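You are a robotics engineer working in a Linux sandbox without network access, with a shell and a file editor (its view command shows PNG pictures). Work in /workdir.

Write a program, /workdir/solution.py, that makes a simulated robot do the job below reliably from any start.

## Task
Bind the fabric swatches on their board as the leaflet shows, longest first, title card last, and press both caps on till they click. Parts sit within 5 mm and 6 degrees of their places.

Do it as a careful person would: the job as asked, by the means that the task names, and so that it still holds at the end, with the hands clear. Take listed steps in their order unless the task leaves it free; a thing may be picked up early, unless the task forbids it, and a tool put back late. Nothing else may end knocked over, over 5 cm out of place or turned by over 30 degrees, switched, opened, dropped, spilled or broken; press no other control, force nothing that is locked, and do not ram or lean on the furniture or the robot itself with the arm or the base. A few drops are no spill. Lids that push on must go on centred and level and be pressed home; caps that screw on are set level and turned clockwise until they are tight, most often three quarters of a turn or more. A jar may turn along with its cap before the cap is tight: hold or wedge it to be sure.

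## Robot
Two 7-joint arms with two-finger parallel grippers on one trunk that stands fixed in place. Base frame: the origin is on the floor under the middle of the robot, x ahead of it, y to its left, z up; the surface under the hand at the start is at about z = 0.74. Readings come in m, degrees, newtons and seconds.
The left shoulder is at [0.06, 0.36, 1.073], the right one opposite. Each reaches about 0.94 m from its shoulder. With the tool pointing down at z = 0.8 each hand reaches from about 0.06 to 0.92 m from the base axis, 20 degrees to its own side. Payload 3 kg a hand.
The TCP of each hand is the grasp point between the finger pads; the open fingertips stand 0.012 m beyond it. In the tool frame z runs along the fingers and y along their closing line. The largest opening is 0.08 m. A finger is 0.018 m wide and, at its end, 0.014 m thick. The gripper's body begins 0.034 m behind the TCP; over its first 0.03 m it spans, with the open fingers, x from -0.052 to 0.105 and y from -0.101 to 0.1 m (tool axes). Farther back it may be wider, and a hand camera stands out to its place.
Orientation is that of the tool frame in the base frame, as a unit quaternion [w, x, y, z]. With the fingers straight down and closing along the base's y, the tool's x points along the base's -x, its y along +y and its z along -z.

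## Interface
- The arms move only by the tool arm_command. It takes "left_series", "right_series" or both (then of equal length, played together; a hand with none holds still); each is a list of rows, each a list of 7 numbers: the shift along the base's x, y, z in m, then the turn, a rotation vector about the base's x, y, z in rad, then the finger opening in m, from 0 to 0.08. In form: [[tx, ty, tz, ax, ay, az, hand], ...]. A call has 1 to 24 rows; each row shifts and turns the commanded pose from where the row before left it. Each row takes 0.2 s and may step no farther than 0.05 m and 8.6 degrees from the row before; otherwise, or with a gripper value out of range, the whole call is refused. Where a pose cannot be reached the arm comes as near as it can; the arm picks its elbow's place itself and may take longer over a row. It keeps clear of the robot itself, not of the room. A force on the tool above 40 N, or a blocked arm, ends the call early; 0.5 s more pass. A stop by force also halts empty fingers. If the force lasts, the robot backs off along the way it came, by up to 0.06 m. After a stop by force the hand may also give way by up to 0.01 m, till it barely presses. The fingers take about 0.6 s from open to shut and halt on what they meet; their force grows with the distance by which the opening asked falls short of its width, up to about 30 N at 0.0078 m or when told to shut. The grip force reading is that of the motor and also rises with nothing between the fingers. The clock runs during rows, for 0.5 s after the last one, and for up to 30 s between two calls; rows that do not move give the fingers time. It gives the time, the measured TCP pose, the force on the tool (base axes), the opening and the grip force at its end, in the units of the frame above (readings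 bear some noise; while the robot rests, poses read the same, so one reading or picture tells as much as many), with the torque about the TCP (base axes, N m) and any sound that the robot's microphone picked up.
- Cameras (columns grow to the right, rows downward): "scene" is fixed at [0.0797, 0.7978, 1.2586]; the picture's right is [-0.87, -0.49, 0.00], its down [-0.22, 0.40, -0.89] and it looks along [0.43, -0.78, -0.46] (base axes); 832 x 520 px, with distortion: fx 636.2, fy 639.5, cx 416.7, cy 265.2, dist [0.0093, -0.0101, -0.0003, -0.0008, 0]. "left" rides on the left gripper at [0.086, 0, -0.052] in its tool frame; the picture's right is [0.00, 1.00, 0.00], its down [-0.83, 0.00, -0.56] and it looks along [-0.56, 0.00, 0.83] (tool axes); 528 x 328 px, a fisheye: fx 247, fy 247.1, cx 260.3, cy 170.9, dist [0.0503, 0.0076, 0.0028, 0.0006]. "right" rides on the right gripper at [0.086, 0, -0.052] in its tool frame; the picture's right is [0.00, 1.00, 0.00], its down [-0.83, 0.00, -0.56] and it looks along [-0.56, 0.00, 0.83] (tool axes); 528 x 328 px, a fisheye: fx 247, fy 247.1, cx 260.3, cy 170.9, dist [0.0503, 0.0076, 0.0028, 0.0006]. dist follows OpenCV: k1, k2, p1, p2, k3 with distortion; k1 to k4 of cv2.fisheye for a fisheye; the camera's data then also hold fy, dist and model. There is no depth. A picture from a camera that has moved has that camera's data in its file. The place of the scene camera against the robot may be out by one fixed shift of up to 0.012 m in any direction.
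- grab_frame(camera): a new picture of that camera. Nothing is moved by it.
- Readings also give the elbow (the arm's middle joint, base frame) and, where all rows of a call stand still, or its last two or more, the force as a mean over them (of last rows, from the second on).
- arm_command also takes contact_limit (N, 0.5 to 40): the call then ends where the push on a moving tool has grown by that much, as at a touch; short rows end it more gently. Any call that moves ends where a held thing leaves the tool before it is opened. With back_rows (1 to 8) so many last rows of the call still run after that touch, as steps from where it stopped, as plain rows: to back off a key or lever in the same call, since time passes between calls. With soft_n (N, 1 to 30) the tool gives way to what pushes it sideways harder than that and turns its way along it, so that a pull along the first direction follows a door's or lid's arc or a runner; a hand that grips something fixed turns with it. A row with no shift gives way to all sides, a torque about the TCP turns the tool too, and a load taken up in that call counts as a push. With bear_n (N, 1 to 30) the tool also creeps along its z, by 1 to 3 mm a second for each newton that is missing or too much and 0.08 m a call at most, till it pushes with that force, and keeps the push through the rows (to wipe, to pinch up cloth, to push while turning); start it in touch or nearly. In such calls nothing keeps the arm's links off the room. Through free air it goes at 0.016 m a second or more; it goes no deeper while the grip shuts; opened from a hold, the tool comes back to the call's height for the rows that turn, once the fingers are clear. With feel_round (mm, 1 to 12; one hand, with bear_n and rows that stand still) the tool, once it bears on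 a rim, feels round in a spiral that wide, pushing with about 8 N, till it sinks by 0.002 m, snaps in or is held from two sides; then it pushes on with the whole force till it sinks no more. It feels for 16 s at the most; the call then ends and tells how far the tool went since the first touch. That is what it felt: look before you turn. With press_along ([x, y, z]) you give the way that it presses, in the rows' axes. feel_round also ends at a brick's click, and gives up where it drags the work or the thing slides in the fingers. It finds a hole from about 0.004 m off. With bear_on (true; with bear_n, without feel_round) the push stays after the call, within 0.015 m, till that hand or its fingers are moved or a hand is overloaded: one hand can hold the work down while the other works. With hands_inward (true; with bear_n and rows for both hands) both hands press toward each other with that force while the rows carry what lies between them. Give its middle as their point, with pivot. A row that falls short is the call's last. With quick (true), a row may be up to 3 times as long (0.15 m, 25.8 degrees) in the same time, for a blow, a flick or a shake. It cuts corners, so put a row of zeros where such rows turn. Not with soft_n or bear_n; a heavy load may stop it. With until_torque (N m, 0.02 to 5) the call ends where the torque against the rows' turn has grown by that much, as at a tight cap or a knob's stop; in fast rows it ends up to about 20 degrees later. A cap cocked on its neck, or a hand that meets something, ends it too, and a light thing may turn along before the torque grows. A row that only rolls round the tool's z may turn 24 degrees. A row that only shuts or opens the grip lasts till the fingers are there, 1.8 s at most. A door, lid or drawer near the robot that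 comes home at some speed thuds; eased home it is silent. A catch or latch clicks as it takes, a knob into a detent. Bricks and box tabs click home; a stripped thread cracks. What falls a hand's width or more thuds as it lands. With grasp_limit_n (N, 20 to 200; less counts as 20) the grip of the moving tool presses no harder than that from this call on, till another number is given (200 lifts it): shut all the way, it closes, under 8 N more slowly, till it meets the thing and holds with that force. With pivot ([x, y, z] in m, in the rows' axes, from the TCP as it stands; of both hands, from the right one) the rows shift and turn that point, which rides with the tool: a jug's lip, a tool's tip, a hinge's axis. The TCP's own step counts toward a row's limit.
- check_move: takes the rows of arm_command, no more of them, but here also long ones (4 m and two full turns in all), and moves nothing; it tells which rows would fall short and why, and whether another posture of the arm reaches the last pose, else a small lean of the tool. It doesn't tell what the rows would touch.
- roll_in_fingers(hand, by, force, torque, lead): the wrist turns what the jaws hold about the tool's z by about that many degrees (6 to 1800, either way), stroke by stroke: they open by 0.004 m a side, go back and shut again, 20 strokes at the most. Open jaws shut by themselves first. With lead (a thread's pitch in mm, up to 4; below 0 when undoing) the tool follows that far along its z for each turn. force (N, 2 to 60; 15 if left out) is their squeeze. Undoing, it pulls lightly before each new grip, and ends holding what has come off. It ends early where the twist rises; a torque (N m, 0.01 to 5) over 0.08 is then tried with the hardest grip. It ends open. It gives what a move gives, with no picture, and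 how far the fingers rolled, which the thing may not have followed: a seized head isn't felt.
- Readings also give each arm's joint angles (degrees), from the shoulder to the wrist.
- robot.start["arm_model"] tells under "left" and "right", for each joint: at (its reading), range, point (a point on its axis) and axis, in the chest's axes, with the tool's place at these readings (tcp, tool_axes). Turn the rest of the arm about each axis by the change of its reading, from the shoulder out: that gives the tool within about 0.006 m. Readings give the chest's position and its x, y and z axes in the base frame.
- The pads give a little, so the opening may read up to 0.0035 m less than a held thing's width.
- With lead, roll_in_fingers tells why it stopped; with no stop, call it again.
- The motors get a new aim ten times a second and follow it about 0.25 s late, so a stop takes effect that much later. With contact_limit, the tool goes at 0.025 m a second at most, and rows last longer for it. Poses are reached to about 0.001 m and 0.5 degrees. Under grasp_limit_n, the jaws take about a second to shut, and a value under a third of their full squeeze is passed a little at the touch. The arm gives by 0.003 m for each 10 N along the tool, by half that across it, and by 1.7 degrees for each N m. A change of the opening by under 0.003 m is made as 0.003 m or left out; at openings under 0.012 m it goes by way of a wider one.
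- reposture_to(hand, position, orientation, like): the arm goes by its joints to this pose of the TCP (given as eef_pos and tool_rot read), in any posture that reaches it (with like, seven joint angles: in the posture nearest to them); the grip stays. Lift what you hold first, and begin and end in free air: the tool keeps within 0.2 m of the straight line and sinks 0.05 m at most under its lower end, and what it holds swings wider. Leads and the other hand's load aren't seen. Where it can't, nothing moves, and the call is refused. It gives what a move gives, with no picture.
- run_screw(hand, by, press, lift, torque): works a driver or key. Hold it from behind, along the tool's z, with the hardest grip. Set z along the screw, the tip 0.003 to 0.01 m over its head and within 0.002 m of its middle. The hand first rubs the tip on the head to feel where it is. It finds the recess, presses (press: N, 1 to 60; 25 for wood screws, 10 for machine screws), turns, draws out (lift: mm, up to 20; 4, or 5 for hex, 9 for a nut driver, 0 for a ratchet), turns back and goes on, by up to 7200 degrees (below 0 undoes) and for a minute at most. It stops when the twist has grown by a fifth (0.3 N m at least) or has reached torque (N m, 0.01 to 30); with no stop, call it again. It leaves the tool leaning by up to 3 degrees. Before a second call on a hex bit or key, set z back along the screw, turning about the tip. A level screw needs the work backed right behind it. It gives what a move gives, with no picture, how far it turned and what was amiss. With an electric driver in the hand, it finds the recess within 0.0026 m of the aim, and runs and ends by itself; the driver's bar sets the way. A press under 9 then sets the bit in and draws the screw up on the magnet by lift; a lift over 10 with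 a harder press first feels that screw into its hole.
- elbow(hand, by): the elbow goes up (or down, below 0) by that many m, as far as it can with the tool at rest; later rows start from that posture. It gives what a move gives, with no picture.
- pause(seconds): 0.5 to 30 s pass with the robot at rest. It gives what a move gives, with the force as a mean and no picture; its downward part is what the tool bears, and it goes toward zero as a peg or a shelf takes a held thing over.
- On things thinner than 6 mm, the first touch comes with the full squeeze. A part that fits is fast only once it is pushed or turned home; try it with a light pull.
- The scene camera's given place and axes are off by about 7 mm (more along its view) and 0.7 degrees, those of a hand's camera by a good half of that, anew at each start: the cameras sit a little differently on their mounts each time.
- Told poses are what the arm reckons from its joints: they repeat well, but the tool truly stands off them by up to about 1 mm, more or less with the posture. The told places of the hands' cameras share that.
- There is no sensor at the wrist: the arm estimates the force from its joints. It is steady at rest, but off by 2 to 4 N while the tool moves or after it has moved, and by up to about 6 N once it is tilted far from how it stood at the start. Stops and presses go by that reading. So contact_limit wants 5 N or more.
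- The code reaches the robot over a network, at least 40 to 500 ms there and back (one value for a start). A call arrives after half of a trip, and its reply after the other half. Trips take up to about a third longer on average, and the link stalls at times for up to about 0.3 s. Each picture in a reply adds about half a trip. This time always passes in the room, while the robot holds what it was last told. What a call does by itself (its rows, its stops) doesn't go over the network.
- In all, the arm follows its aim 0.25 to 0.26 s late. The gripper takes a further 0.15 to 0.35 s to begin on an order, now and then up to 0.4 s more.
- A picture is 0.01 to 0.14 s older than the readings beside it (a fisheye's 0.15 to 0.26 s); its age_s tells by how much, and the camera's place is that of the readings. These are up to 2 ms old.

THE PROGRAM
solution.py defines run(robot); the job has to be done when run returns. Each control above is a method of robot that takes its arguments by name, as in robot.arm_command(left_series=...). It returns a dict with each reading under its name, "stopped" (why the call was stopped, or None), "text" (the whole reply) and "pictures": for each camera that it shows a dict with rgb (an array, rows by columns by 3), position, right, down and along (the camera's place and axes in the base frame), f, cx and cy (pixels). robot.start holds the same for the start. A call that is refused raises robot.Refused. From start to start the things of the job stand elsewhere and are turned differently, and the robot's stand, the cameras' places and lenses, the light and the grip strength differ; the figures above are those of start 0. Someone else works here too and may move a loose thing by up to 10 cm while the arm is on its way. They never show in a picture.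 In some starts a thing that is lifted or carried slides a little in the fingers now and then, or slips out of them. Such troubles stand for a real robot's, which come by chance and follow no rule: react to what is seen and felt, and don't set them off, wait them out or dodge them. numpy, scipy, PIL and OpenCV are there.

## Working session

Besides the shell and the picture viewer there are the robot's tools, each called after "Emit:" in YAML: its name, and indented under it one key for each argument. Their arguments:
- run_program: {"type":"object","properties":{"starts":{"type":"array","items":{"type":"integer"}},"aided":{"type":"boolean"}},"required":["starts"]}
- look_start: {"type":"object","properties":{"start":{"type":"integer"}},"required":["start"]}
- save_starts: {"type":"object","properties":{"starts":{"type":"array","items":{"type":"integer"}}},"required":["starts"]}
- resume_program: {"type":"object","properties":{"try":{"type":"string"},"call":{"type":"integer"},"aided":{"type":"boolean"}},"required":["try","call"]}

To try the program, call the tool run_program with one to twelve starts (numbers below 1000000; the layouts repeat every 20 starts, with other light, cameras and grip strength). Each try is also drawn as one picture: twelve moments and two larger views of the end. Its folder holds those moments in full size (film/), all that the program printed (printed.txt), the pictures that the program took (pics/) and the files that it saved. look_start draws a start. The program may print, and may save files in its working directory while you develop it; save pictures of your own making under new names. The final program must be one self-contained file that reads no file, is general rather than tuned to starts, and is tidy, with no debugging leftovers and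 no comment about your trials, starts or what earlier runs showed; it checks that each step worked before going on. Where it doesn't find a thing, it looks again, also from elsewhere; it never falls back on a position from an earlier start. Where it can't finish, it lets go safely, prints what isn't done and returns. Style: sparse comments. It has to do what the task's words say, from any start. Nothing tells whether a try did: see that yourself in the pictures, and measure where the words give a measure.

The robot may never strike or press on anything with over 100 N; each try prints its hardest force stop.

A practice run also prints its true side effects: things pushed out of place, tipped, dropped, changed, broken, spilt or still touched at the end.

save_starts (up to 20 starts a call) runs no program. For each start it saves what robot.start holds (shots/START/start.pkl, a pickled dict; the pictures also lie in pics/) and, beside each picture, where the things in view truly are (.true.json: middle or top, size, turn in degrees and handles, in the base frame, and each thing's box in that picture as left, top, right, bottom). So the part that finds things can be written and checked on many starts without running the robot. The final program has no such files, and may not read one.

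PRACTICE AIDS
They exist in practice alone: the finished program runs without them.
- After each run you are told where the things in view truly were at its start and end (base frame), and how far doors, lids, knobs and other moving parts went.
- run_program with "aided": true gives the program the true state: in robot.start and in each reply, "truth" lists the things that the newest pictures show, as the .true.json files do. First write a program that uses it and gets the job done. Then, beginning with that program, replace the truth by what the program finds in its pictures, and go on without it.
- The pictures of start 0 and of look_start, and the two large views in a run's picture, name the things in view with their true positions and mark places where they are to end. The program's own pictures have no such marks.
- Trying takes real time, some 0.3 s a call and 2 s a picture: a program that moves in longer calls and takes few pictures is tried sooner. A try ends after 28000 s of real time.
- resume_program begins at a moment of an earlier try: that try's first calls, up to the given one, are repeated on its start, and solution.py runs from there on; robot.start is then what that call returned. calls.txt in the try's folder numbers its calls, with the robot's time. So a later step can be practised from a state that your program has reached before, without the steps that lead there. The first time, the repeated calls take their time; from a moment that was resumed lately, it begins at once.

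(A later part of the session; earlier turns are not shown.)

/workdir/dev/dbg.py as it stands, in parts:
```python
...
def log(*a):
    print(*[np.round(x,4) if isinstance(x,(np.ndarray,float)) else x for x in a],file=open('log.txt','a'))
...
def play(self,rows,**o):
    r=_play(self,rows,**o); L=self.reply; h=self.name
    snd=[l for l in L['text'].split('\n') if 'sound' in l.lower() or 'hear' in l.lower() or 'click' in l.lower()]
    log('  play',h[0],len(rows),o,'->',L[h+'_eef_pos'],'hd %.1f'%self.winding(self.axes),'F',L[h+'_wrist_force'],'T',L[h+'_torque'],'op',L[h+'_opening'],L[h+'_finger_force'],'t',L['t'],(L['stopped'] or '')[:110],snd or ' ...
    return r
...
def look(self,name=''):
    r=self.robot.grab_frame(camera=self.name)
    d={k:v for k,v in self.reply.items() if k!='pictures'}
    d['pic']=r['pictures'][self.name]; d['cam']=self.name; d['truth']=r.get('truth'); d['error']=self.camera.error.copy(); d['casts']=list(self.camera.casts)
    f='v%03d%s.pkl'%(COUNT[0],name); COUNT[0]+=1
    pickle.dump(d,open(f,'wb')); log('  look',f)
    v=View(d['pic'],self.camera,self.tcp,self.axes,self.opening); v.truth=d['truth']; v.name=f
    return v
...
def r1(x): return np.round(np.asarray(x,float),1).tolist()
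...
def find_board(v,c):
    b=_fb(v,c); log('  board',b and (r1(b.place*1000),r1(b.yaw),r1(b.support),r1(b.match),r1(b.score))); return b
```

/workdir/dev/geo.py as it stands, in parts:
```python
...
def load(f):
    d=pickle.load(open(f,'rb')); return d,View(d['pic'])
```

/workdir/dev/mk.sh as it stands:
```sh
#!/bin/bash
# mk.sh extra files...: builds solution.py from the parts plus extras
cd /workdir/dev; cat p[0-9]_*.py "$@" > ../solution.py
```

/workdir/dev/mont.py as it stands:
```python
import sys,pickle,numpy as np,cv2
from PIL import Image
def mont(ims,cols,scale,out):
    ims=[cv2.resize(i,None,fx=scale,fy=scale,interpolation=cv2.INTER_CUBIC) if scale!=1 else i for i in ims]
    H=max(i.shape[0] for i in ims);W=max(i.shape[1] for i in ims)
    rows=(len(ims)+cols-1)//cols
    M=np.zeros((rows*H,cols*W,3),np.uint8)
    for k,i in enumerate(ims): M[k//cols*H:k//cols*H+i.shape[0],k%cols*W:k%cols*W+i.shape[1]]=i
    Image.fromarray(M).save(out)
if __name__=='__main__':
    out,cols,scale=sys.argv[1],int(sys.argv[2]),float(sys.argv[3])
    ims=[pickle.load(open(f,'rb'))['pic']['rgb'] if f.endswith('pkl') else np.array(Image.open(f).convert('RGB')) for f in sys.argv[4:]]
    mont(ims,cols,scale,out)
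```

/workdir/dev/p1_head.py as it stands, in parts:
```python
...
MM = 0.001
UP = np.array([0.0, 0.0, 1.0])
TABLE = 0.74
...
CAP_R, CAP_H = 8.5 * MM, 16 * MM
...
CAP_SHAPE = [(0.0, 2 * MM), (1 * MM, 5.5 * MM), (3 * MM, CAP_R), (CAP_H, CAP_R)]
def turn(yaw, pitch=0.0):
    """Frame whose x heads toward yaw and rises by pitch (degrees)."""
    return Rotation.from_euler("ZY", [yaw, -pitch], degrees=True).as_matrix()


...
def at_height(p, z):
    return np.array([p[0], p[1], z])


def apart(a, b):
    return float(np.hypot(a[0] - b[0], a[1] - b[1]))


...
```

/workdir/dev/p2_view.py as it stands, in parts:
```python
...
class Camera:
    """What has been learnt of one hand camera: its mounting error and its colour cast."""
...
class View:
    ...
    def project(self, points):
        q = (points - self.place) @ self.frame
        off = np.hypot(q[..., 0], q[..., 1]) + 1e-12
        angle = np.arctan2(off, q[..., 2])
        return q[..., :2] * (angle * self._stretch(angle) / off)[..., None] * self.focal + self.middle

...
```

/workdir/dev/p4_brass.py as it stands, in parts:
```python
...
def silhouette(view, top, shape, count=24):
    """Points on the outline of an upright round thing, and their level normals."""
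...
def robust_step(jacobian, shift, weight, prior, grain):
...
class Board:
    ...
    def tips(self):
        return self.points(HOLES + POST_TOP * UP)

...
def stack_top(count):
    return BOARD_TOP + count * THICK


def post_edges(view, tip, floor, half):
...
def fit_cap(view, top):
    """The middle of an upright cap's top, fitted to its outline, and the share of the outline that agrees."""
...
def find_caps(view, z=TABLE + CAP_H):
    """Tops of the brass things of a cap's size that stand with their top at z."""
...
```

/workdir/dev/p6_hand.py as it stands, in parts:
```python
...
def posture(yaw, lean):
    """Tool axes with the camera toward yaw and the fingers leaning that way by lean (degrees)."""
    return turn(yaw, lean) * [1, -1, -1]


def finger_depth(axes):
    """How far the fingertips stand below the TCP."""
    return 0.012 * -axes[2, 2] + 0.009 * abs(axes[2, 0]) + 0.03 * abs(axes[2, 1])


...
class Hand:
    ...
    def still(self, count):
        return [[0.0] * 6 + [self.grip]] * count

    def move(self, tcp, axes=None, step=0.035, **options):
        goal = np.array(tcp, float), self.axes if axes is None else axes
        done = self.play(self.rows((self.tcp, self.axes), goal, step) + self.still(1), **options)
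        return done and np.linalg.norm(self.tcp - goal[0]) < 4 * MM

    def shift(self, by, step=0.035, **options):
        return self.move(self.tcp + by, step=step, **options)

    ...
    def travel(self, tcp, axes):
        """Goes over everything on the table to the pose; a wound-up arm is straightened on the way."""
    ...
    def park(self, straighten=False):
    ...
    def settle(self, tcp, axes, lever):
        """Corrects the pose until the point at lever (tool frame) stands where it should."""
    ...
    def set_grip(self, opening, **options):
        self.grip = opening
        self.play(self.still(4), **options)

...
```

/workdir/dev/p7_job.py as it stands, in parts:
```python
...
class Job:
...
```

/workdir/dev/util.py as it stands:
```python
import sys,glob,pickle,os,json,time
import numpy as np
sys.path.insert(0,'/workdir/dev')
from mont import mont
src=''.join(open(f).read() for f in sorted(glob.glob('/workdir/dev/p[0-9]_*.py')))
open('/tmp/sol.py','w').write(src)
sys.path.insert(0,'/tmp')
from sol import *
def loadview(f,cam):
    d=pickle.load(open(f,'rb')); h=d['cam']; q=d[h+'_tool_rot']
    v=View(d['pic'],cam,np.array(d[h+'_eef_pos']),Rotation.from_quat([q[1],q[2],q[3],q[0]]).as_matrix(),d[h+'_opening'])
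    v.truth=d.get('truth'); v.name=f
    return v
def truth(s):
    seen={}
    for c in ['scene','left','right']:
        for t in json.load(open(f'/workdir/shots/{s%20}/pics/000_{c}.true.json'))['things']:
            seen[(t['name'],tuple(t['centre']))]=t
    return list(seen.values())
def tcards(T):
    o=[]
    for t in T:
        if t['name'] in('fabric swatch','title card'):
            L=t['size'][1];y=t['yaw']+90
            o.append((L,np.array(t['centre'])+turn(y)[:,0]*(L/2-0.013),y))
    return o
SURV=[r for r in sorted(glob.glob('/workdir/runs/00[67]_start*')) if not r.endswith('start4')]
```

```bash
cd /workdir; tail -3 runs/011_start1/calls.txt | cut -c1-200; python3 - <<'E'
import pickle,numpy as np
e,g,p,y=pickle.load(open('runs/011_start1/state.pkl','rb'))
open('dev/x5.py','w').write(f'''
def setup(robot):
    job=Job(robot)
    for h,e,g in zip(job.hands,{[x.tolist() for x in e]},{[x.tolist() for x in g]}):
        h.camera.error=np.array(e); h.camera.gain=np.array(g,np.float32); h.grip=0.068
    job.scene.board=Board(np.array({p.tolist()}),{float(y)}); job.scene.bound=8
    return job
def tr(v): return [(t['centre'],t['tilt']) for t in v.truth if t['name']=='brass cap']
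def run(robot):
    job=setup(robot); h=job.hands[1]; sc=job.scene
    for k,(cap,hd,lean) in enumerate((([0.514,-0.043,0.756],0,10),([0.537,-0.001,0.756],-60,10))):
        cap=np.array(cap); ax=posture(0,lean); h.grip=0.04
        h.travel(at_height(cap-[0.025,0,0],0.80),ax); v=h.look('_capabove')
        find_caps.info.clear(); caps=find_caps(v); log('CAPS',find_caps.info)
        cap=min(caps,key=lambda c:apart(c,cap))
        tcp=at_height(cap,TABLE+finger_depth(ax)+0.001)
        h.move(tcp+0.01*UP,ax); h.settle(tcp+0.006*UP,ax,np.zeros(3)); h.move(at_height(h.tcp,tcp[2]),contact_limit=8)
        h.set_grip(0.0,grasp_limit_n=25); v=h.look('_capshut')
        top,share=fit_cap(v,at_height(h.tcp,0.756)); log('SHUT',(top-h.tcp)*1000,share,fit_cap.extra*1000)
        rel=(top-h.tcp)@h.axes
        ax=posture(sc.board.yaw+hd,lean); tip=sc.board.tips[k]
        h.travel(at_height(tip-0.035*turn(sc.board.yaw+hd)[:,0],0.835),ax); v=h.look('_capback')
        top,share=fit_cap(v,h.tcp+h.axes@rel); log('HELD',(top-h.tcp)@turn(sc.board.yaw+hd)*1000,share,fit_cap.extra*1000,tr(v)); rel=(top-h.tcp)@h.axes
        if k==0: sc.board=find_board(v,8) or sc.board
        tip=sc.board.tips[k]
        tcp=tip+UP*(CAP_H+0.002)-ax@rel
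        h.move(tcp+0.004*UP,ax); h.settle(tcp,ax,rel); v=h.look('_capover'); log(tr(v))
        f0=np.array(h.reply['right_wrist_force'])
        for i in range(16):
            ok=h.play([[0,0,-0.001,0,0,0,0.0]]+h.still(1))
            log('STEP bottom %.1f'%(((h.tcp+h.axes@rel)[2]-CAP_H)*1000),r1(np.array(h.reply['right_wrist_force'])-f0),[l for l in h.reply['text'].split('\\n') if ':' not in l[:25] or 'sound' in l][:3])
            if h.reply['right_wrist_force'][2]-f0[2]>25 or not ok: break
        v=h.look('_capdown'); log(tr(v))
        h.shift(0.001*UP); h.set_grip(0.028); h.shift(0.03*UP); v=h.look('_capafter'); log(tr(v))
        h.set_grip(0.0); ax=posture(sc.board.yaw+hd,0)
        h.move(at_height(tip,0.802+0.016+0.014),ax)
        f0=np.array(h.reply['right_wrist_force'])
        for i in range(24):
            ok=h.play([[0,0,-0.001,0,0,0,0.0]]+h.still(1))
            log('PRESS top %.1f'%((h.tcp[2]-0.012)*1000),r1(np.array(h.reply['right_wrist_force'])-f0),[l for l in h.reply['text'].split('\\n') if ':' not in l[:25] or 'sound' in l][:3])
            if h.reply['right_wrist_force'][2]-f0[2]>32 or not ok: break
        h.move(at_height(tip,0.85)); h.set_grip(0.04); v=h.look('_cappressed'); log(tr(v))
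    h.park()
''')
E
dev/mk.sh dbg.py x5.py
```

```text
230 289.1 s arm_command
231 289.1 s grab_frame
232 293.5 s arm_command
```

Emit:
resume_program:
  try: "011_start1"
  call: 232
  aided: true

```text
start 1: the program ran to its end; ended at 431 s after 135 calls; force stops 0; side effects: none; picture: runs/012_start1/film.png
truly, at the start (base frame, m): swatch board middle [0.677, 0.0, 0.771], turned -90.0 degrees; fabric swatch middle [0.58, -0.214, 0.753], turned -79.0 degrees; fabric swatch middle [0.591, 0.302, 0.753], turned -102.0 degrees; fabric swatch middle [0.554, 0.132, 0.753], turned -102.0 degrees; fabric swatch middle [0.614, -0.384, 0.753], turned -79.0 degrees; fabric swatch middle [0.609, 0.387, 0.753], turned -102.0 degrees; fabric swatch middle [0.563, -0.128, 0.753], turned -79.0 degrees; fabric swatch middle [0.572, 0.217, 0.753], turned -102.0 degrees; title card middle [0.597, -0.299, 0.753], turned -79.0 degrees; brass cap middle [0.514, -0.043, 0.748], turned -96.0 degrees; brass cap middle [0.537, -0.001, 0.748], turned -144.0 degrees; card rest middle [0.589, -0.256, 0.745], turned -79.0 degrees; card rest middle [0.582, 0.26, 0.745], turned -102.0 degrees
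truly, at the end (base frame, m): swatch board middle [0.681, 0.001, 0.771], turned -90.0 degrees; fabric swatch middle [0.677, 0.001, 0.754], turned -90.0 degrees; fabric swatch middle [0.686, 0.0, 0.759], turned -90.0 degrees; fabric swatch middle [0.693, 0.0, 0.764], turned -90.0 degrees; fabric swatch middle [0.7, 0.0, 0.769], turned -90.0 degrees; fabric swatch middle [0.708, 0.001, 0.774], turned -90.0 degrees; fabric swatch middle [0.716, 0.0, 0.779], turned -90.0 degrees; fabric swatch middle [0.723, 0.0, 0.784], turned -90.0 degrees; title card middle [0.731, 0.0, 0.789], turned -90.0 degrees; brass cap middle [0.749, 0.017, 0.802], turned -97.0 degrees; brass cap middle [0.748, -0.015, 0.802], turned 152.0 degrees; card rest middle [0.583, 0.262, 0.745], turned -102.0 degrees; card rest middle [0.589, -0.253, 0.745], turned -79.0 degrees; mitten pack middle [0.64, -0.78, 0.748], turned -4.0 degrees; folded bib middle [0.5, -0.78, 0.748], turned 3.0 degrees
```

```bash
cd /workdir; grep -v "^  [pl]" runs/012_start1/log.txt | cut -c1-230; grep -E "stopped|reach" runs/012_start1/log.txt | cut -c1-250
```

```text
CAPS [(array([ 0.51428004, -0.04346319,  0.756     ]), 0.94, np.float32(1.0590065), np.float32(1.0746925), np.float64(-0.00024080347877535066)), (array([ 0.53744435, -0.0017479 ,  0.756     ]), 0.9, np.float32(1.0423771), np.float
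SHUT [-1.4354  0.2886  1.3   ] 0.7727 -0.2362
HELD [-1.8203  0.5572  1.3   ] 0.8182 -0.1905 [([0.711, 0.017, 0.828], 0), ([0.537, -0.001, 0.748], 0)]
  board ([746.8, 0.3, 802.0], 0.2, 11.0, 0.8, 1.2)
[([0.748, 0.016, 0.812], 0), ([0.537, -0.001, 0.748], 0)]
STEP bottom 802.4 [-0.3, -1.1, -0.1] ["right joints allow a turn about the tool's z of: [280.0, -80.0]"]
STEP bottom 801.2 [-0.6, -2.5, 0.8] ["right joints allow a turn about the tool's z of: [280.0, -80.0]"]
STEP bottom 800.4 [-1.7, -2.5, 0.8] ["right joints allow a turn about the tool's z of: [280.0, -80.0]"]
STEP bottom 800.0 [-2.4, -2.5, 2.2] ["right joints allow a turn about the tool's z of: [280.0, -80.0]"]
STEP bottom 799.6 [-2.8, -2.4, 2.2] ["right joints allow a turn about the tool's z of: [280.0, -80.0]"]
STEP bottom 797.6 [-1.6, -1.6, 1.2] ["right joints allow a turn about the tool's z of: [280.0, -80.0]"]
STEP bottom 796.8 [-2.2, -2.2, 0.3] ["right joints allow a turn about the tool's z of: [280.0, -80.0]"]
STEP bottom 795.4 [-1.6, -2.6, -0.1] ["right joints allow a turn about the tool's z of: [280.0, -80.0]"]
STEP bottom 794.4 [-2.2, -2.6, -0.5] ["right joints allow a turn about the tool's z of: [280.0, -80.0]"]
STEP bottom 793.4 [-2.5, -2.6, 1.5] ["right joints allow a turn about the tool's z of: [280.0, -80.0]"]
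STEP bottom 792.9 [-3.0, -1.7, 1.5] ["right joints allow a turn about the tool's z of: [280.0, -80.0]"]
STEP bottom 792.9 [-2.9, -1.8, 2.8] ["right joints allow a turn about the tool's z of: [280.0, -80.0]"]
STEP bottom 792.8 [-3.4, -2.1, 4.6] ["right joints allow a turn about the tool's z of: [280.0, -80.0]"]
STEP bottom 792.8 [-4.6, -1.4, 6.1] ["right joints allow a turn about the tool's z of: [280.0, -80.0]"]
STEP bottom 792.7 [-2.4, -1.8, 7.6] ["right joints allow a turn about the tool's z of: [280.0, -80.0]"]
STEP bottom 792.6 [-5.1, -2.7, 9.0] ["right joints allow a turn about the tool's z of: [280.0, -80.0]"]
[([0.748, 0.017, 0.801], 0), ([0.537, -0.001, 0.748], 0)]
[([0.748, 0.016, 0.802], 0), ([0.537, -0.001, 0.748], 0)]
PRESS top 819.7 [0.0, 0.1, 0.1] ["right joints allow a turn about the tool's z of: [280.0, -70.0]"]
PRESS top 818.3 [1.2, -2.1, 0.3] ["right joints allow a turn about the tool's z of: [280.0, -70.0]"]
PRESS top 817.2 [0.7, -2.1, -0.7] ["right joints allow a turn about the tool's z of: [280.0, -70.0]"]
PRESS top 816.4 [1.2, -1.8, 0.0] ["right joints allow a turn about the tool's z of: [280.0, -70.0]"]
PRESS top 815.1 [0.4, -1.8, 1.1] ["right joints allow a turn about the tool's z of: [280.0, -70.0]"]
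PRESS top 814.2 [1.4, -0.6, 1.8] ["right joints allow a turn about the tool's z of: [280.0, -70.0]"]
PRESS top 813.3 [-0.4, -1.2, 1.2] ["right joints allow a turn about the tool's z of: [280.0, -70.0]"]
PRESS top 812.3 [-0.2, -0.8, 1.7] ["right joints allow a turn about the tool's z of: [280.0, -70.0]"]
PRESS top 811.4 [-0.6, -2.6, 1.1] ["right joints allow a turn about the tool's z of: [280.0, -70.0]"]
PRESS top 810.0 [-0.7, -2.7, 1.1] ["right joints allow a turn about the tool's z of: [280.0, -70.0]"]
PRESS top 809.7 [-0.4, -2.7, 2.6] ["right joints allow a turn about the tool's z of: [280.0, -70.0]"]
PRESS top 809.7 [-0.7, -2.9, 3.7] ["right joints allow a turn about the tool's z of: [280.0, -70.0]"]
PRESS top 809.7 [-1.4, -3.3, 5.2] ["right joints allow a turn about the tool's z of: [280.0, -70.0]"]
PRESS top 809.7 [-2.1, -3.7, 6.7] ["right joints allow a turn about the tool's z of: [280.0, -70.0]"]
PRESS top 809.7 [-2.9, -4.0, 8.2] ["right joints allow a turn about the tool's z of: [280.0, -70.0]"]
PRESS top 809.8 [-3.3, -4.1, 9.5] ["right joints allow a turn about the tool's z of: [280.0, -70.0]"]
PRESS top 809.7 [-1.8, -3.5, 10.8] ["right joints allow a turn about the tool's z of: [280.0, -70.0]"]
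PRESS top 809.7 [-2.4, -3.8, 12.3] ["right joints allow a turn about the tool's z of: [280.0, -70.0]"]
PRESS top 809.7 [-3.3, -4.2, 13.9] ["right joints allow a turn about the tool's z of: [280.0, -70.0]"]
PRESS top 809.7 [-4.0, -4.5, 15.4] ["right joints allow a turn about the tool's z of: [280.0, -70.0]"]
PRESS top 809.8 [-4.8, -5.0, 16.8] ["right joints allow a turn about the tool's z of: [280.0, -70.0]"]
PRESS top 809.8 [-2.7, -3.9, 17.9] ["right joints allow a turn about the tool's z of: [280.0, -70.0]"]
PRESS top 809.8 [-3.4, -4.3, 19.5] ["right joints allow a turn about the tool's z of: [280.0, -70.0]"]
PRESS top 809.8 [-4.2, -4.7, 21.0] ["right joints allow a turn about the tool's z of: [280.0, -70.0]"]
[([0.749, 0.017, 0.802], 0), ([0.537, -0.001, 0.748], 0)]
CAPS [(array([ 0.53679068, -0.00195063,  0.756     ]), 0.94, np.float32(1.0620478), np.float32(1.0761812), np.float64(-0.00020538861186955682))]
SHUT [-0.3132  0.5627  2.4   ] 0.9 -0.2238
HELD [-0.4556  0.1173  2.4048] 0.8095 -0.3004 [([0.749, 0.017, 0.802], 0), ([0.73, 0.015, 0.83], 0)]
[([0.749, 0.017, 0.802], 0), ([0.747, -0.016, 0.813], 0)]
STEP bottom 803.6 [-1.7, -0.7, -1.7] ["right joints allow a turn about the tool's z of: [220.0, -130.0]"]
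STEP bottom 802.5 [-1.9, -1.5, -1.1] ["right joints allow a turn about the tool's z of: [220.0, -130.0]"]
STEP bottom 801.4 [-0.2, -2.6, -0.2] ["right joints allow a turn about the tool's z of: [220.0, -130.0]"]
STEP bottom 800.9 [0.7, -1.9, 1.3] ["right joints allow a turn about the tool's z of: [220.0, -130.0]"]
STEP bottom 800.4 [0.9, -1.5, 1.8] ["right joints allow a turn about the tool's z of: [220.0, -130.0]"]
STEP bottom 797.7 [0.3, -0.5, 1.5] ["right joints allow a turn about the tool's z of: [220.0, -130.0]"]
STEP bottom 797.4 [0.3, -0.6, 2.3] ["right joints allow a turn about the tool's z of: [220.0, -130.0]"]
STEP bottom 796.3 [-0.4, -0.9, 4.1] ["right joints allow a turn about the tool's z of: [220.0, -130.0]"]
STEP bottom 795.2 [0.3, 0.0, 3.6] ["right joints allow a turn about the tool's z of: [220.0, -130.0]"]
STEP bottom 794.0 [0.6, 1.1, 2.4] ["right joints allow a turn about the tool's z of: [220.0, -130.0]"]
STEP bottom 793.5 [1.1, 1.1, 2.1] ["right joints allow a turn about the tool's z of: [220.0, -130.0]"]
STEP bottom 793.4 [1.2, 0.9, 3.8] ["right joints allow a turn about the tool's z of: [220.0, -130.0]"]
STEP bottom 793.4 [0.8, 0.6, 5.7] ["right joints allow a turn about the tool's z of: [220.0, -130.0]"]
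STEP bottom 793.3 [0.5, 0.5, 7.4] ["right joints allow a turn about the tool's z of: [220.0, -130.0]"]
STEP bottom 793.3 [1.3, 0.7, 8.4] ["right joints allow a turn about the tool's z of: [220.0, -130.0]"]
STEP bottom 793.2 [0.9, 0.4, 10.1] ["right joints allow a turn about the tool's z of: [220.0, -130.0]"]
[([0.748, 0.016, 0.802], 0), ([0.748, -0.015, 0.801], 0)]
[([0.748, 0.016, 0.802], 0), ([0.747, -0.015, 0.802], 0)]
PRESS top 819.2 [0.1, 1.1, -0.1] ["right joints allow a turn about the tool's z of: [220.0, -130.0]"]
PRESS top 817.9 [0.1, 2.2, 1.3] ["right joints allow a turn about the tool's z of: [220.0, -130.0]"]
PRESS top 817.1 [-0.6, 1.6, -0.1] ["right joints allow a turn about the tool's z of: [220.0, -130.0]"]
PRESS top 816.1 [-0.7, -0.1, 0.4] ["right joints allow a turn about the tool's z of: [220.0, -130.0]"]
PRESS top 815.1 [-1.0, 0.0, 0.6] ["right joints allow a turn about the tool's z of: [220.0, -130.0]"]
PRESS top 813.9 [-0.2, -0.2, 0.2] ["right joints allow a turn about the tool's z of: [220.0, -130.0]"]
PRESS top 812.8 [-1.0, 0.7, 0.4] ["right joints allow a turn about the tool's z of: [220.0, -130.0]"]
PRESS top 811.9 [0.7, 1.2, 1.6] ["right joints allow a turn about the tool's z of: [220.0, -130.0]"]
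PRESS top 811.0 [0.2, 0.7, 1.7] ["right joints allow a turn about the tool's z of: [220.0, -130.0]"]
PRESS top 810.1 [1.3, 0.2, 1.6] ["right joints allow a turn about the tool's z of: [220.0, -130.0]"]
PRESS top 810.0 [1.0, -0.1, 3.9] ["right joints allow a turn about the tool's z of: [220.0, -130.0]"]
PRESS top 810.0 [0.4, -0.4, 5.8] ["right joints allow a turn about the tool's z of: [220.0, -130.0]"]
PRESS top 810.0 [-0.4, -0.8, 7.5] ["right joints allow a turn about the tool's z of: [220.0, -130.0]"]
PRESS top 810.0 [-1.1, -1.3, 9.2] ["right joints allow a turn about the tool's z of: [220.0, -130.0]"]
PRESS top 810.0 [-1.8, -1.5, 10.7] ["right joints allow a turn about the tool's z of: [220.0, -130.0]"]
PRESS top 810.0 [-2.4, -1.9, 12.3] ["right joints allow a turn about the tool's z of: [220.0, -130.0]"]
PRESS top 809.8 [-3.1, -2.0, 13.4] ["right joints allow a turn about the tool's z of: [220.0, -130.0]"]
PRESS top 809.7 [-2.6, -1.4, 15.0] ["right joints allow a turn about the tool's z of: [220.0, -130.0]"]
PRESS top 809.7 [-3.2, -1.6, 16.0] ["right joints allow a turn about the tool's z of: [220.0, -130.0]"]
PRESS top 809.7 [-4.0, -1.9, 17.6] ["right joints allow a turn about the tool's z of: [220.0, -130.0]"]
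PRESS top 809.8 [-4.7, -2.3, 19.1] ["right joints allow a turn about the tool's z of: [220.0, -130.0]"]
PRESS top 809.8 [-5.6, -2.8, 20.8] ["right joints allow a turn about the tool's z of: [220.0, -130.0]"]
PRESS top 809.8 [-3.7, -1.7, 21.6] ["right joints allow a turn about the tool's z of: [220.0, -130.0]"]
PRESS top 809.8 [-4.4, -2.2, 23.3] ["right joints allow a turn about the tool's z of: [220.0, -130.0]"]
[([0.749, 0.017, 0.802], 0), ([0.748, -0.015, 0.802], 0)]
PARK ('right', {}, [-20, 8, 12, 135, -7, 33, -148])
```

```bash
cd /workdir; grep -ciE "click|sound" runs/012_start1/log.txt; grep -iE "click|sound|heard" runs/012_start1/log.txt | cut -c1-300| head -5; tail -2 runs/012_start1/calls.txt; cd runs/012_start1; python3 - <<'E'
import sys; sys.path.insert(0,'/workdir/dev')
from util import *
fs=sorted(glob.glob('v0*.pkl')); print(fs)
mont([pickle.load(open(f,'rb'))['pic']['rgb'][90:328,150:390] for f in fs if 'over' not in f and 'after' not in f],5,1.3,'/tmp/m.png')
E
cd /workdir; python3 - <<'E'
s=open('dev/x5.py').read()
s=s[:s.index('def run(robot)')]+'''def run(robot):
    job=setup(robot); h=job.hands[1]; sc=job.scene
    for k,tip in enumerate(([0.749,0.017,0.802],[0.748,-0.015,0.802])):
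        h.grip=0.0; ax=posture(-60,0)
        h.travel(at_height(tip,0.826),ax)
        f0=np.array(h.reply['right_wrist_force'])
        if k==0:
          h.move(at_height(tip,0.81),contact_limit=20); log(h.reply['text'])
          for i in range(24):
            ok=h.play([[0,0,-0.001,0,0,0,0.0]]+h.still(1))
            log('PRESS top %.1f'%((h.tcp[2]-0.012)*1000),r1(np.array(h.reply['right_wrist_force'])-f0),h.reply['stopped'],[l for l in h.reply['text'].split('\\n') if not l.startswith(('left','right','chest','t:'))])
            if h.reply['right_wrist_force'][2]>36 or not ok: break
        else:
          h.move(at_height(tip,0.815),contact_limit=5)
          h.play(h.still(10),bear_n=30); log(h.reply['text'])
        h.move(at_height(tip,0.85)); h.set_grip(0.04); v=h.look('_cappressed'); log(tr(v))
    h.park()
'''
open('dev/x6.py','w').write(s)
E
dev/mk.sh dbg.py x6.py
```

```text
0
  play r 4 {} -> [0.7487, 0.0158, 0.8076] hd 0.0 F [-1.0, 1.2, 2.1] T [-0.21, 0.01, 0.14] op 0.0282 0.0 t 328.6  ['heard: snap']  [17, 60, 18, 69, -28, 46, -137]
  play r 4 {} -> [0.7472, -0.0154, 0.8071] hd -59.9 F [2.7, 1.7, 1.0] T [-0.22, 0.27, -0.14] op 0.0279 0.1 t 396.6  ['heard: snap']  [24, 61, 7, 63, -20, 57, -82]
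366 426.8 s grab_frame
367 431.2 s arm_command
['v000_capabove.pkl', 'v001_capshut.pkl', 'v002_capback.pkl', 'v003_capover.pkl', 'v004_capdown.pkl', 'v005_capafter.pkl', 'v006_cappressed.pkl', 'v007_capabove.pkl', 'v008_capshut.pkl', 'v009_capback.pkl', 'v010_capover.pkl', 'v011_capdown.pkl', 'v012_capafter.pkl', 'v013_cappressed.pkl']
```

View /tmp/m.png

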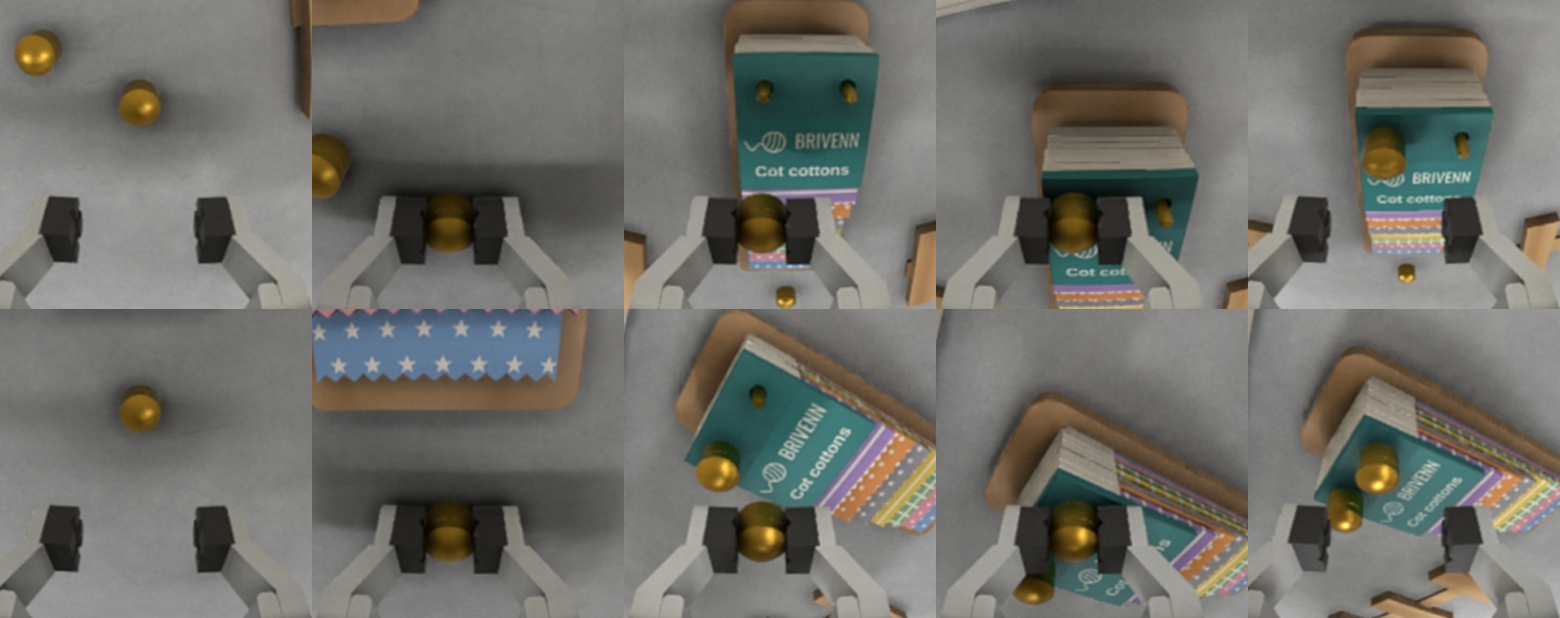

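```bash
cd /workdir; python3 - <<'E'
s=open('dev/x5.py').read()
s=s[:s.index('def run(robot)')]+'''def heard(h): return [l for l in h.reply['text'].split('\\n') if l.startswith('heard')]
def run(robot):
    job=setup(robot); h=job.hands[1]; sc=job.scene
    for k,(cap,hd,lean) in enumerate((([0.514,-0.043,0.756],0,10),([0.537,-0.001,0.756],-60,10))):
        cap=np.array(cap); ax=posture(0,lean); h.grip=0.04
        h.travel(at_height(cap-[0.025,0,0],0.80),ax); v=h.look('_capabove')
        cap=min(find_caps(v),key=lambda c:apart(c,cap))
        tcp=at_height(cap,TABLE+finger_depth(ax)+0.001)
        h.move(tcp+0.01*UP,ax); h.settle(tcp+0.006*UP,ax,np.zeros(3)); h.move(at_height(h.tcp,tcp[2]),contact_limit=8)
        h.set_grip(0.0,grasp_limit_n=25); v=h.look('_capshut')
        top,share=fit_cap(v,at_height(h.tcp,0.756))
        rel=(top-h.tcp)@h.axes
        ax=posture(sc.board.yaw+hd,lean)
        for off in ([0,0],) if k==0 else ([1.5,0],[0,1.5],[-1.5,0],[0,-1.5],[2.5,0],[-2.5,0],[0,2.5],[0,0]):
            h.travel(at_height(sc.board.tips[k]-0.035*turn(sc.board.yaw+hd)[:,0],0.835),ax); v=h.look('_capback')
            top,share=fit_cap(v,h.tcp+h.axes@rel); log('HELD',(top-h.tcp)@turn(sc.board.yaw+hd)*1000,share,tr(v)); rel=(top-h.tcp)@h.axes
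            tip=sc.board.tips[k]
            for _ in range(3):
                p,n,sh,w=post_edges(v,tip,stack_top(8),0.0015); x,good=robust_step(np.column_stack([n[:,:2],np.ones(len(p))]),sh,w,np.array([.05,.05,.6]),0.0005); tip=tip+[x[0],x[1],0]
            log('TIP',(tip-sc.board.tips[k])*1000,np.sum(good*w)); sc.board.place=sc.board.place+tip-sc.board.tips[k]
            tcp=tip+UP*(CAP_H+0.002)-ax@rel+np.r_[off,0]*MM
            h.move(tcp+0.004*UP,ax); h.settle(tcp,ax,rel)
            ok=h.shift(-UP*(0.0085 if k==0 else 0.008),step=0.003,contact_limit=7)
            log('TRY',off,ok,'top %.1f'%((h.tcp+h.axes@rel)[2]*1000),r1((h.tcp+h.axes@rel-tip)*1000),h.reply['right_wrist_force'],heard(h))
        if k==1:
            h.play(h.still(8),bear_n=15); log('BEAR','top %.1f'%((h.tcp+h.axes@rel)[2]*1000),h.reply['right_wrist_force'],heard(h),h.reply['text'][-200:])
            h.shift(0.002*UP); log('UP',h.reply['right_wrist_force'],heard(h))
        h.set_grip(0.028); log('OPEN',heard(h)); h.shift(0.03*UP); v=h.look('_capafter'); log(tr(v),heard(h))
        if k==0:
            h.set_grip(0.0); ax=posture(sc.board.yaw+hd,0)
            h.move(at_height(tip,0.828),ax)
            for F in (5,10,15,25):
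                h.move(at_height(tip,0.80),contact_limit=F); log('PRESS',F,'top %.1f'%((h.tcp[2]-0.012)*1000),h.reply['right_wrist_force'],heard(h))
                h.move(at_height(tip,0.828)); log(heard(h))
            h.move(at_height(tip,0.85)); h.set_grip(0.04); v=h.look('_cappressed'); log(tr(v))
    h.park()
'''
open('dev/x6.py','w').write(s)
E
dev/mk.sh dbg.py x6.py
```

```text
(no output)
```

Emit:
resume_program:
  try: "011_start1"
  call: 232
  aided: true

```text
start 1: the program ran to its end; ended at 434 s after 139 calls; force stops 0; side effects: none; picture: runs/013_start1/film.png
truly, at the start (base frame, m): swatch board middle [0.677, 0.0, 0.771], turned -90.0 degrees; fabric swatch middle [0.58, -0.214, 0.753], turned -79.0 degrees; fabric swatch middle [0.591, 0.302, 0.753], turned -102.0 degrees; fabric swatch middle [0.554, 0.132, 0.753], turned -102.0 degrees; fabric swatch middle [0.614, -0.384, 0.753], turned -79.0 degrees; fabric swatch middle [0.609, 0.387, 0.753], turned -102.0 degrees; fabric swatch middle [0.563, -0.128, 0.753], turned -79.0 degrees; fabric swatch middle [0.572, 0.217, 0.753], turned -102.0 degrees; title card middle [0.597, -0.299, 0.753], turned -79.0 degrees; brass cap middle [0.514, -0.043, 0.748], turned -96.0 degrees; brass cap middle [0.537, -0.001, 0.748], turned -144.0 degrees; card rest middle [0.589, -0.256, 0.745], turned -79.0 degrees; card rest middle [0.582, 0.26, 0.745], turned -102.0 degrees
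truly, at the end (base frame, m): swatch board middle [0.686, 0.002, 0.771], turned -89.0 degrees; fabric swatch middle [0.682, 0.003, 0.754], turned -90.0 degrees; fabric swatch middle [0.69, 0.001, 0.759], turned -89.0 degrees; fabric swatch middle [0.697, 0.002, 0.764], turned -89.0 degrees; fabric swatch middle [0.705, 0.002, 0.769], turned -89.0 degrees; fabric swatch middle [0.712, 0.002, 0.774], turned -89.0 degrees; fabric swatch middle [0.72, 0.002, 0.779], turned -89.0 degrees; fabric swatch middle [0.727, 0.002, 0.784], turned -89.0 degrees; title card middle [0.735, 0.002, 0.789], turned -89.0 degrees; brass cap middle [0.753, 0.019, 0.802], turned -97.0 degrees; brass cap middle [0.743, -0.005, 0.799], turned -96.0 degrees; card rest middle [0.583, 0.262, 0.745], turned -102.0 degrees; card rest middle [0.589, -0.253, 0.745], turned -79.0 degrees; mitten pack middle [0.64, -0.78, 0.748], turned -4.0 degrees; folded bib middle [0.5, -0.78, 0.748], turned 3.0 degrees
```

```bash
cd /workdir; grep -v "^  [pl]" runs/013_start1/log.txt | cut -c1-200
```

```text
HELD [-0.9882  0.6034  1.9   ] 0.8571 [([0.71, 0.017, 0.829], 0), ([0.537, -0.001, 0.748], 0)]
TIP [ 0.2453 -0.606   0.    ] 11.0
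TRY [0, 0] True top 811.6 [-0.4, 0.1, 9.6] [-0.4, -2.4, 1.5] []
OPEN []
[([0.747, 0.016, 0.802], 0), ([0.537, -0.001, 0.748], 0)] []
PRESS 5 top 810.0 [0.1, 0.3, 0.2] ['heard: snap']
[]
PRESS 10 top 810.0 [0.1, 1.5, 0.8] []
[]
PRESS 15 top 809.8 [-1.2, -1.4, 2.5] []
[]
PRESS 25 top 809.8 [-0.4, -0.2, 0.5] []
[]
[([0.751, 0.018, 0.802], 0), ([0.537, -0.001, 0.748], 0)]
HELD [-1.3293  0.5514  2.1985] 0.85 [([0.751, 0.018, 0.802], 0), ([0.729, 0.015, 0.829], 0)]
TIP [0.0098 2.4202 0.    ] 0.2068
TRY [1.5, 0] False top 817.4 [1.5, -0.6, 15.4] [1.0, 0.6, 0.7] []
HELD [-1.7501  0.7021  2.2068] 0.9 [([0.751, 0.018, 0.802], 0), ([0.729, 0.018, 0.83], 0)]
TIP [-0.9183 -0.8936  0.    ] 0.2772
TRY [0, 1.5] False top 817.5 [0.3, 1.1, 15.5] [-0.5, -0.5, 1.4] []
HELD [-1.7808  0.3156  2.2044] 0.8095 [([0.751, 0.019, 0.802], 0), ([0.728, 0.017, 0.829], 0)]
TIP [-0.3797  0.538   0.    ] 1.0085
TRY [-1.5, 0] False top 817.7 [-1.6, 0.0, 15.7] [0.5, -0.1, 2.7] []
HELD [-2.4146  0.6595  2.1963] 0.8095 [([0.751, 0.019, 0.802], 0), ([0.728, 0.018, 0.829], 0)]
TIP [-0.0259  0.1028  0.    ] 0.0285
TRY [0, -1.5] False top 817.5 [0.7, -1.9, 15.5] [3.1, 1.1, 2.0] []
HELD [-1.4645  0.6781  2.2072] 0.7727 [([0.751, 0.019, 0.802], 0), ([0.727, 0.018, 0.829], 0)]
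TIP [0.6788 0.     0.    ] 0.474
TRY [2.5, 0] False top 817.6 [3.3, 0.1, 15.6] [-0.4, 0.1, 1.5] []
HELD [-1.3376  0.5296  2.2053] 0.8095 [([0.752, 0.019, 0.802], 0), ([0.728, 0.017, 0.829], 0)]
TIP [-0.6429  1.4663  0.    ] 0.5605
TRY [-2.5, 0] False top 817.6 [-2.1, 0.3, 15.6] [-0.2, 0.7, 2.0] []
HELD [-1.4028  0.5402  2.2105] 0.7619 [([0.752, 0.019, 0.802], 0), ([0.727, 0.019, 0.829], 1)]
TIP [-0.0552  0.3925  0.    ] 0.3845
TRY [0, 2.5] False top 817.4 [-0.2, 2.6, 15.4] [-0.4, -0.7, 1.3] []
HELD [-1.6542  0.6121  2.205 ] 0.7619 [([0.752, 0.019, 0.802], 0), ([0.728, 0.019, 0.829], 0)]
TIP [1.8629 0.7326 0.    ] 0.6038
TRY [0, 0] False top 817.6 [-0.4, -0.0, 15.6] [2.1, -1.3, 0.9] []
BEAR top 816.8 [-2.6, -0.4, 14.0] [] .3439, -0.2229, 1.158]
right joints allow a turn about the tool's z of: [220.0, -140.0]
chest position: [-0.0004, 0.0001, 1.0731]
chest axes: [[1.0, 0.0, 0.0004], [0.0, 1.0, 0.0], [-0.0004, 0.0, 1.0]]
UP [-0.9, 1.5, 10.2] []
OPEN []
[([0.753, 0.019, 0.802], 0), ([0.743, -0.005, 0.799], 90)] []
PARK ('right', {}, [-18, 8, 10, 135, -7, 33, -148])
```

```bash
cd /workdir; cat >> dev/util.py <<'E'
def lv(f):
    d=pickle.load(open(f,'rb')); c=Camera(); c.error=d['error']
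    c.gain=d['gain'] if 'gain' in d else (np.exp(np.median(d['casts'],0)).astype(np.float32) if d['casts'] else np.ones(3,np.float32))
    v=loadview(f,c); v.data=d; return v
def zoom(v,centre,pts=(),half=40,k=6,gamma=0.7):
    c=np.round(v.project(np.array(centre))).astype(int)
    im=np.pad(v.rgb,((half,half),(half,half),(0,0)))[c[1]:c[1]+2*half,c[0]:c[0]+2*half]
    im=cv2.resize((255*(im/255)**gamma).astype(np.uint8),None,fx=k,fy=k,interpolation=cv2.INTER_CUBIC)
    for P,col in zip(pts,[(255,0,0),(0,255,0),(0,0,255)]):
        for q in (v.project(np.array(P))-c+half+0.5)*k-0.5: cv2.circle(im,tuple(np.round(q).astype(int)),1,col,-1)
    return im
E
sed -i "s/d\['casts'\]=list(self.camera.casts)/d['gain']=self.camera.gain.copy()/" dev/dbg.py
python3 - <<'E'
import sys; sys.path.insert(0,'/workdir/dev')
from util import *
R='/workdir/runs/012_start1/'
ims=[]
for f,top in (('v000_capabove',[0.5143,-0.0435,0.756]),('v001_capshut',[0.5143,-0.0435,0.756]),('v001_capshut',[0.537,-0.0018,0.756]),('v008_capshut',[0.5368,-0.002,0.756]),('v005_capafter',[0.7477,0.0163,0.810]),('v013_cappressed',[0.748,-0.015,0.810])):
    v=lv(R+f+'.pkl'); top=np.array(top); p,n=silhouette(v,top,CAP_SHAPE,48); ims.append(zoom(v,top-0.008*UP,[p],half=42,k=5))
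v=lv('/workdir/runs/013_start1/'+sorted(os.listdir('/workdir/runs/013_start1'))[-1]); print(v.name,v.tcp)
ims.append(zoom(v,[0.743,-0.005,0.799],half=42,k=5))
mont(ims,4,1,'/tmp/m.png')
E
```

```text
/workdir/runs/013_start1/v015_capafter.pkl [ 0.7484 -0.0146  0.8369]
```

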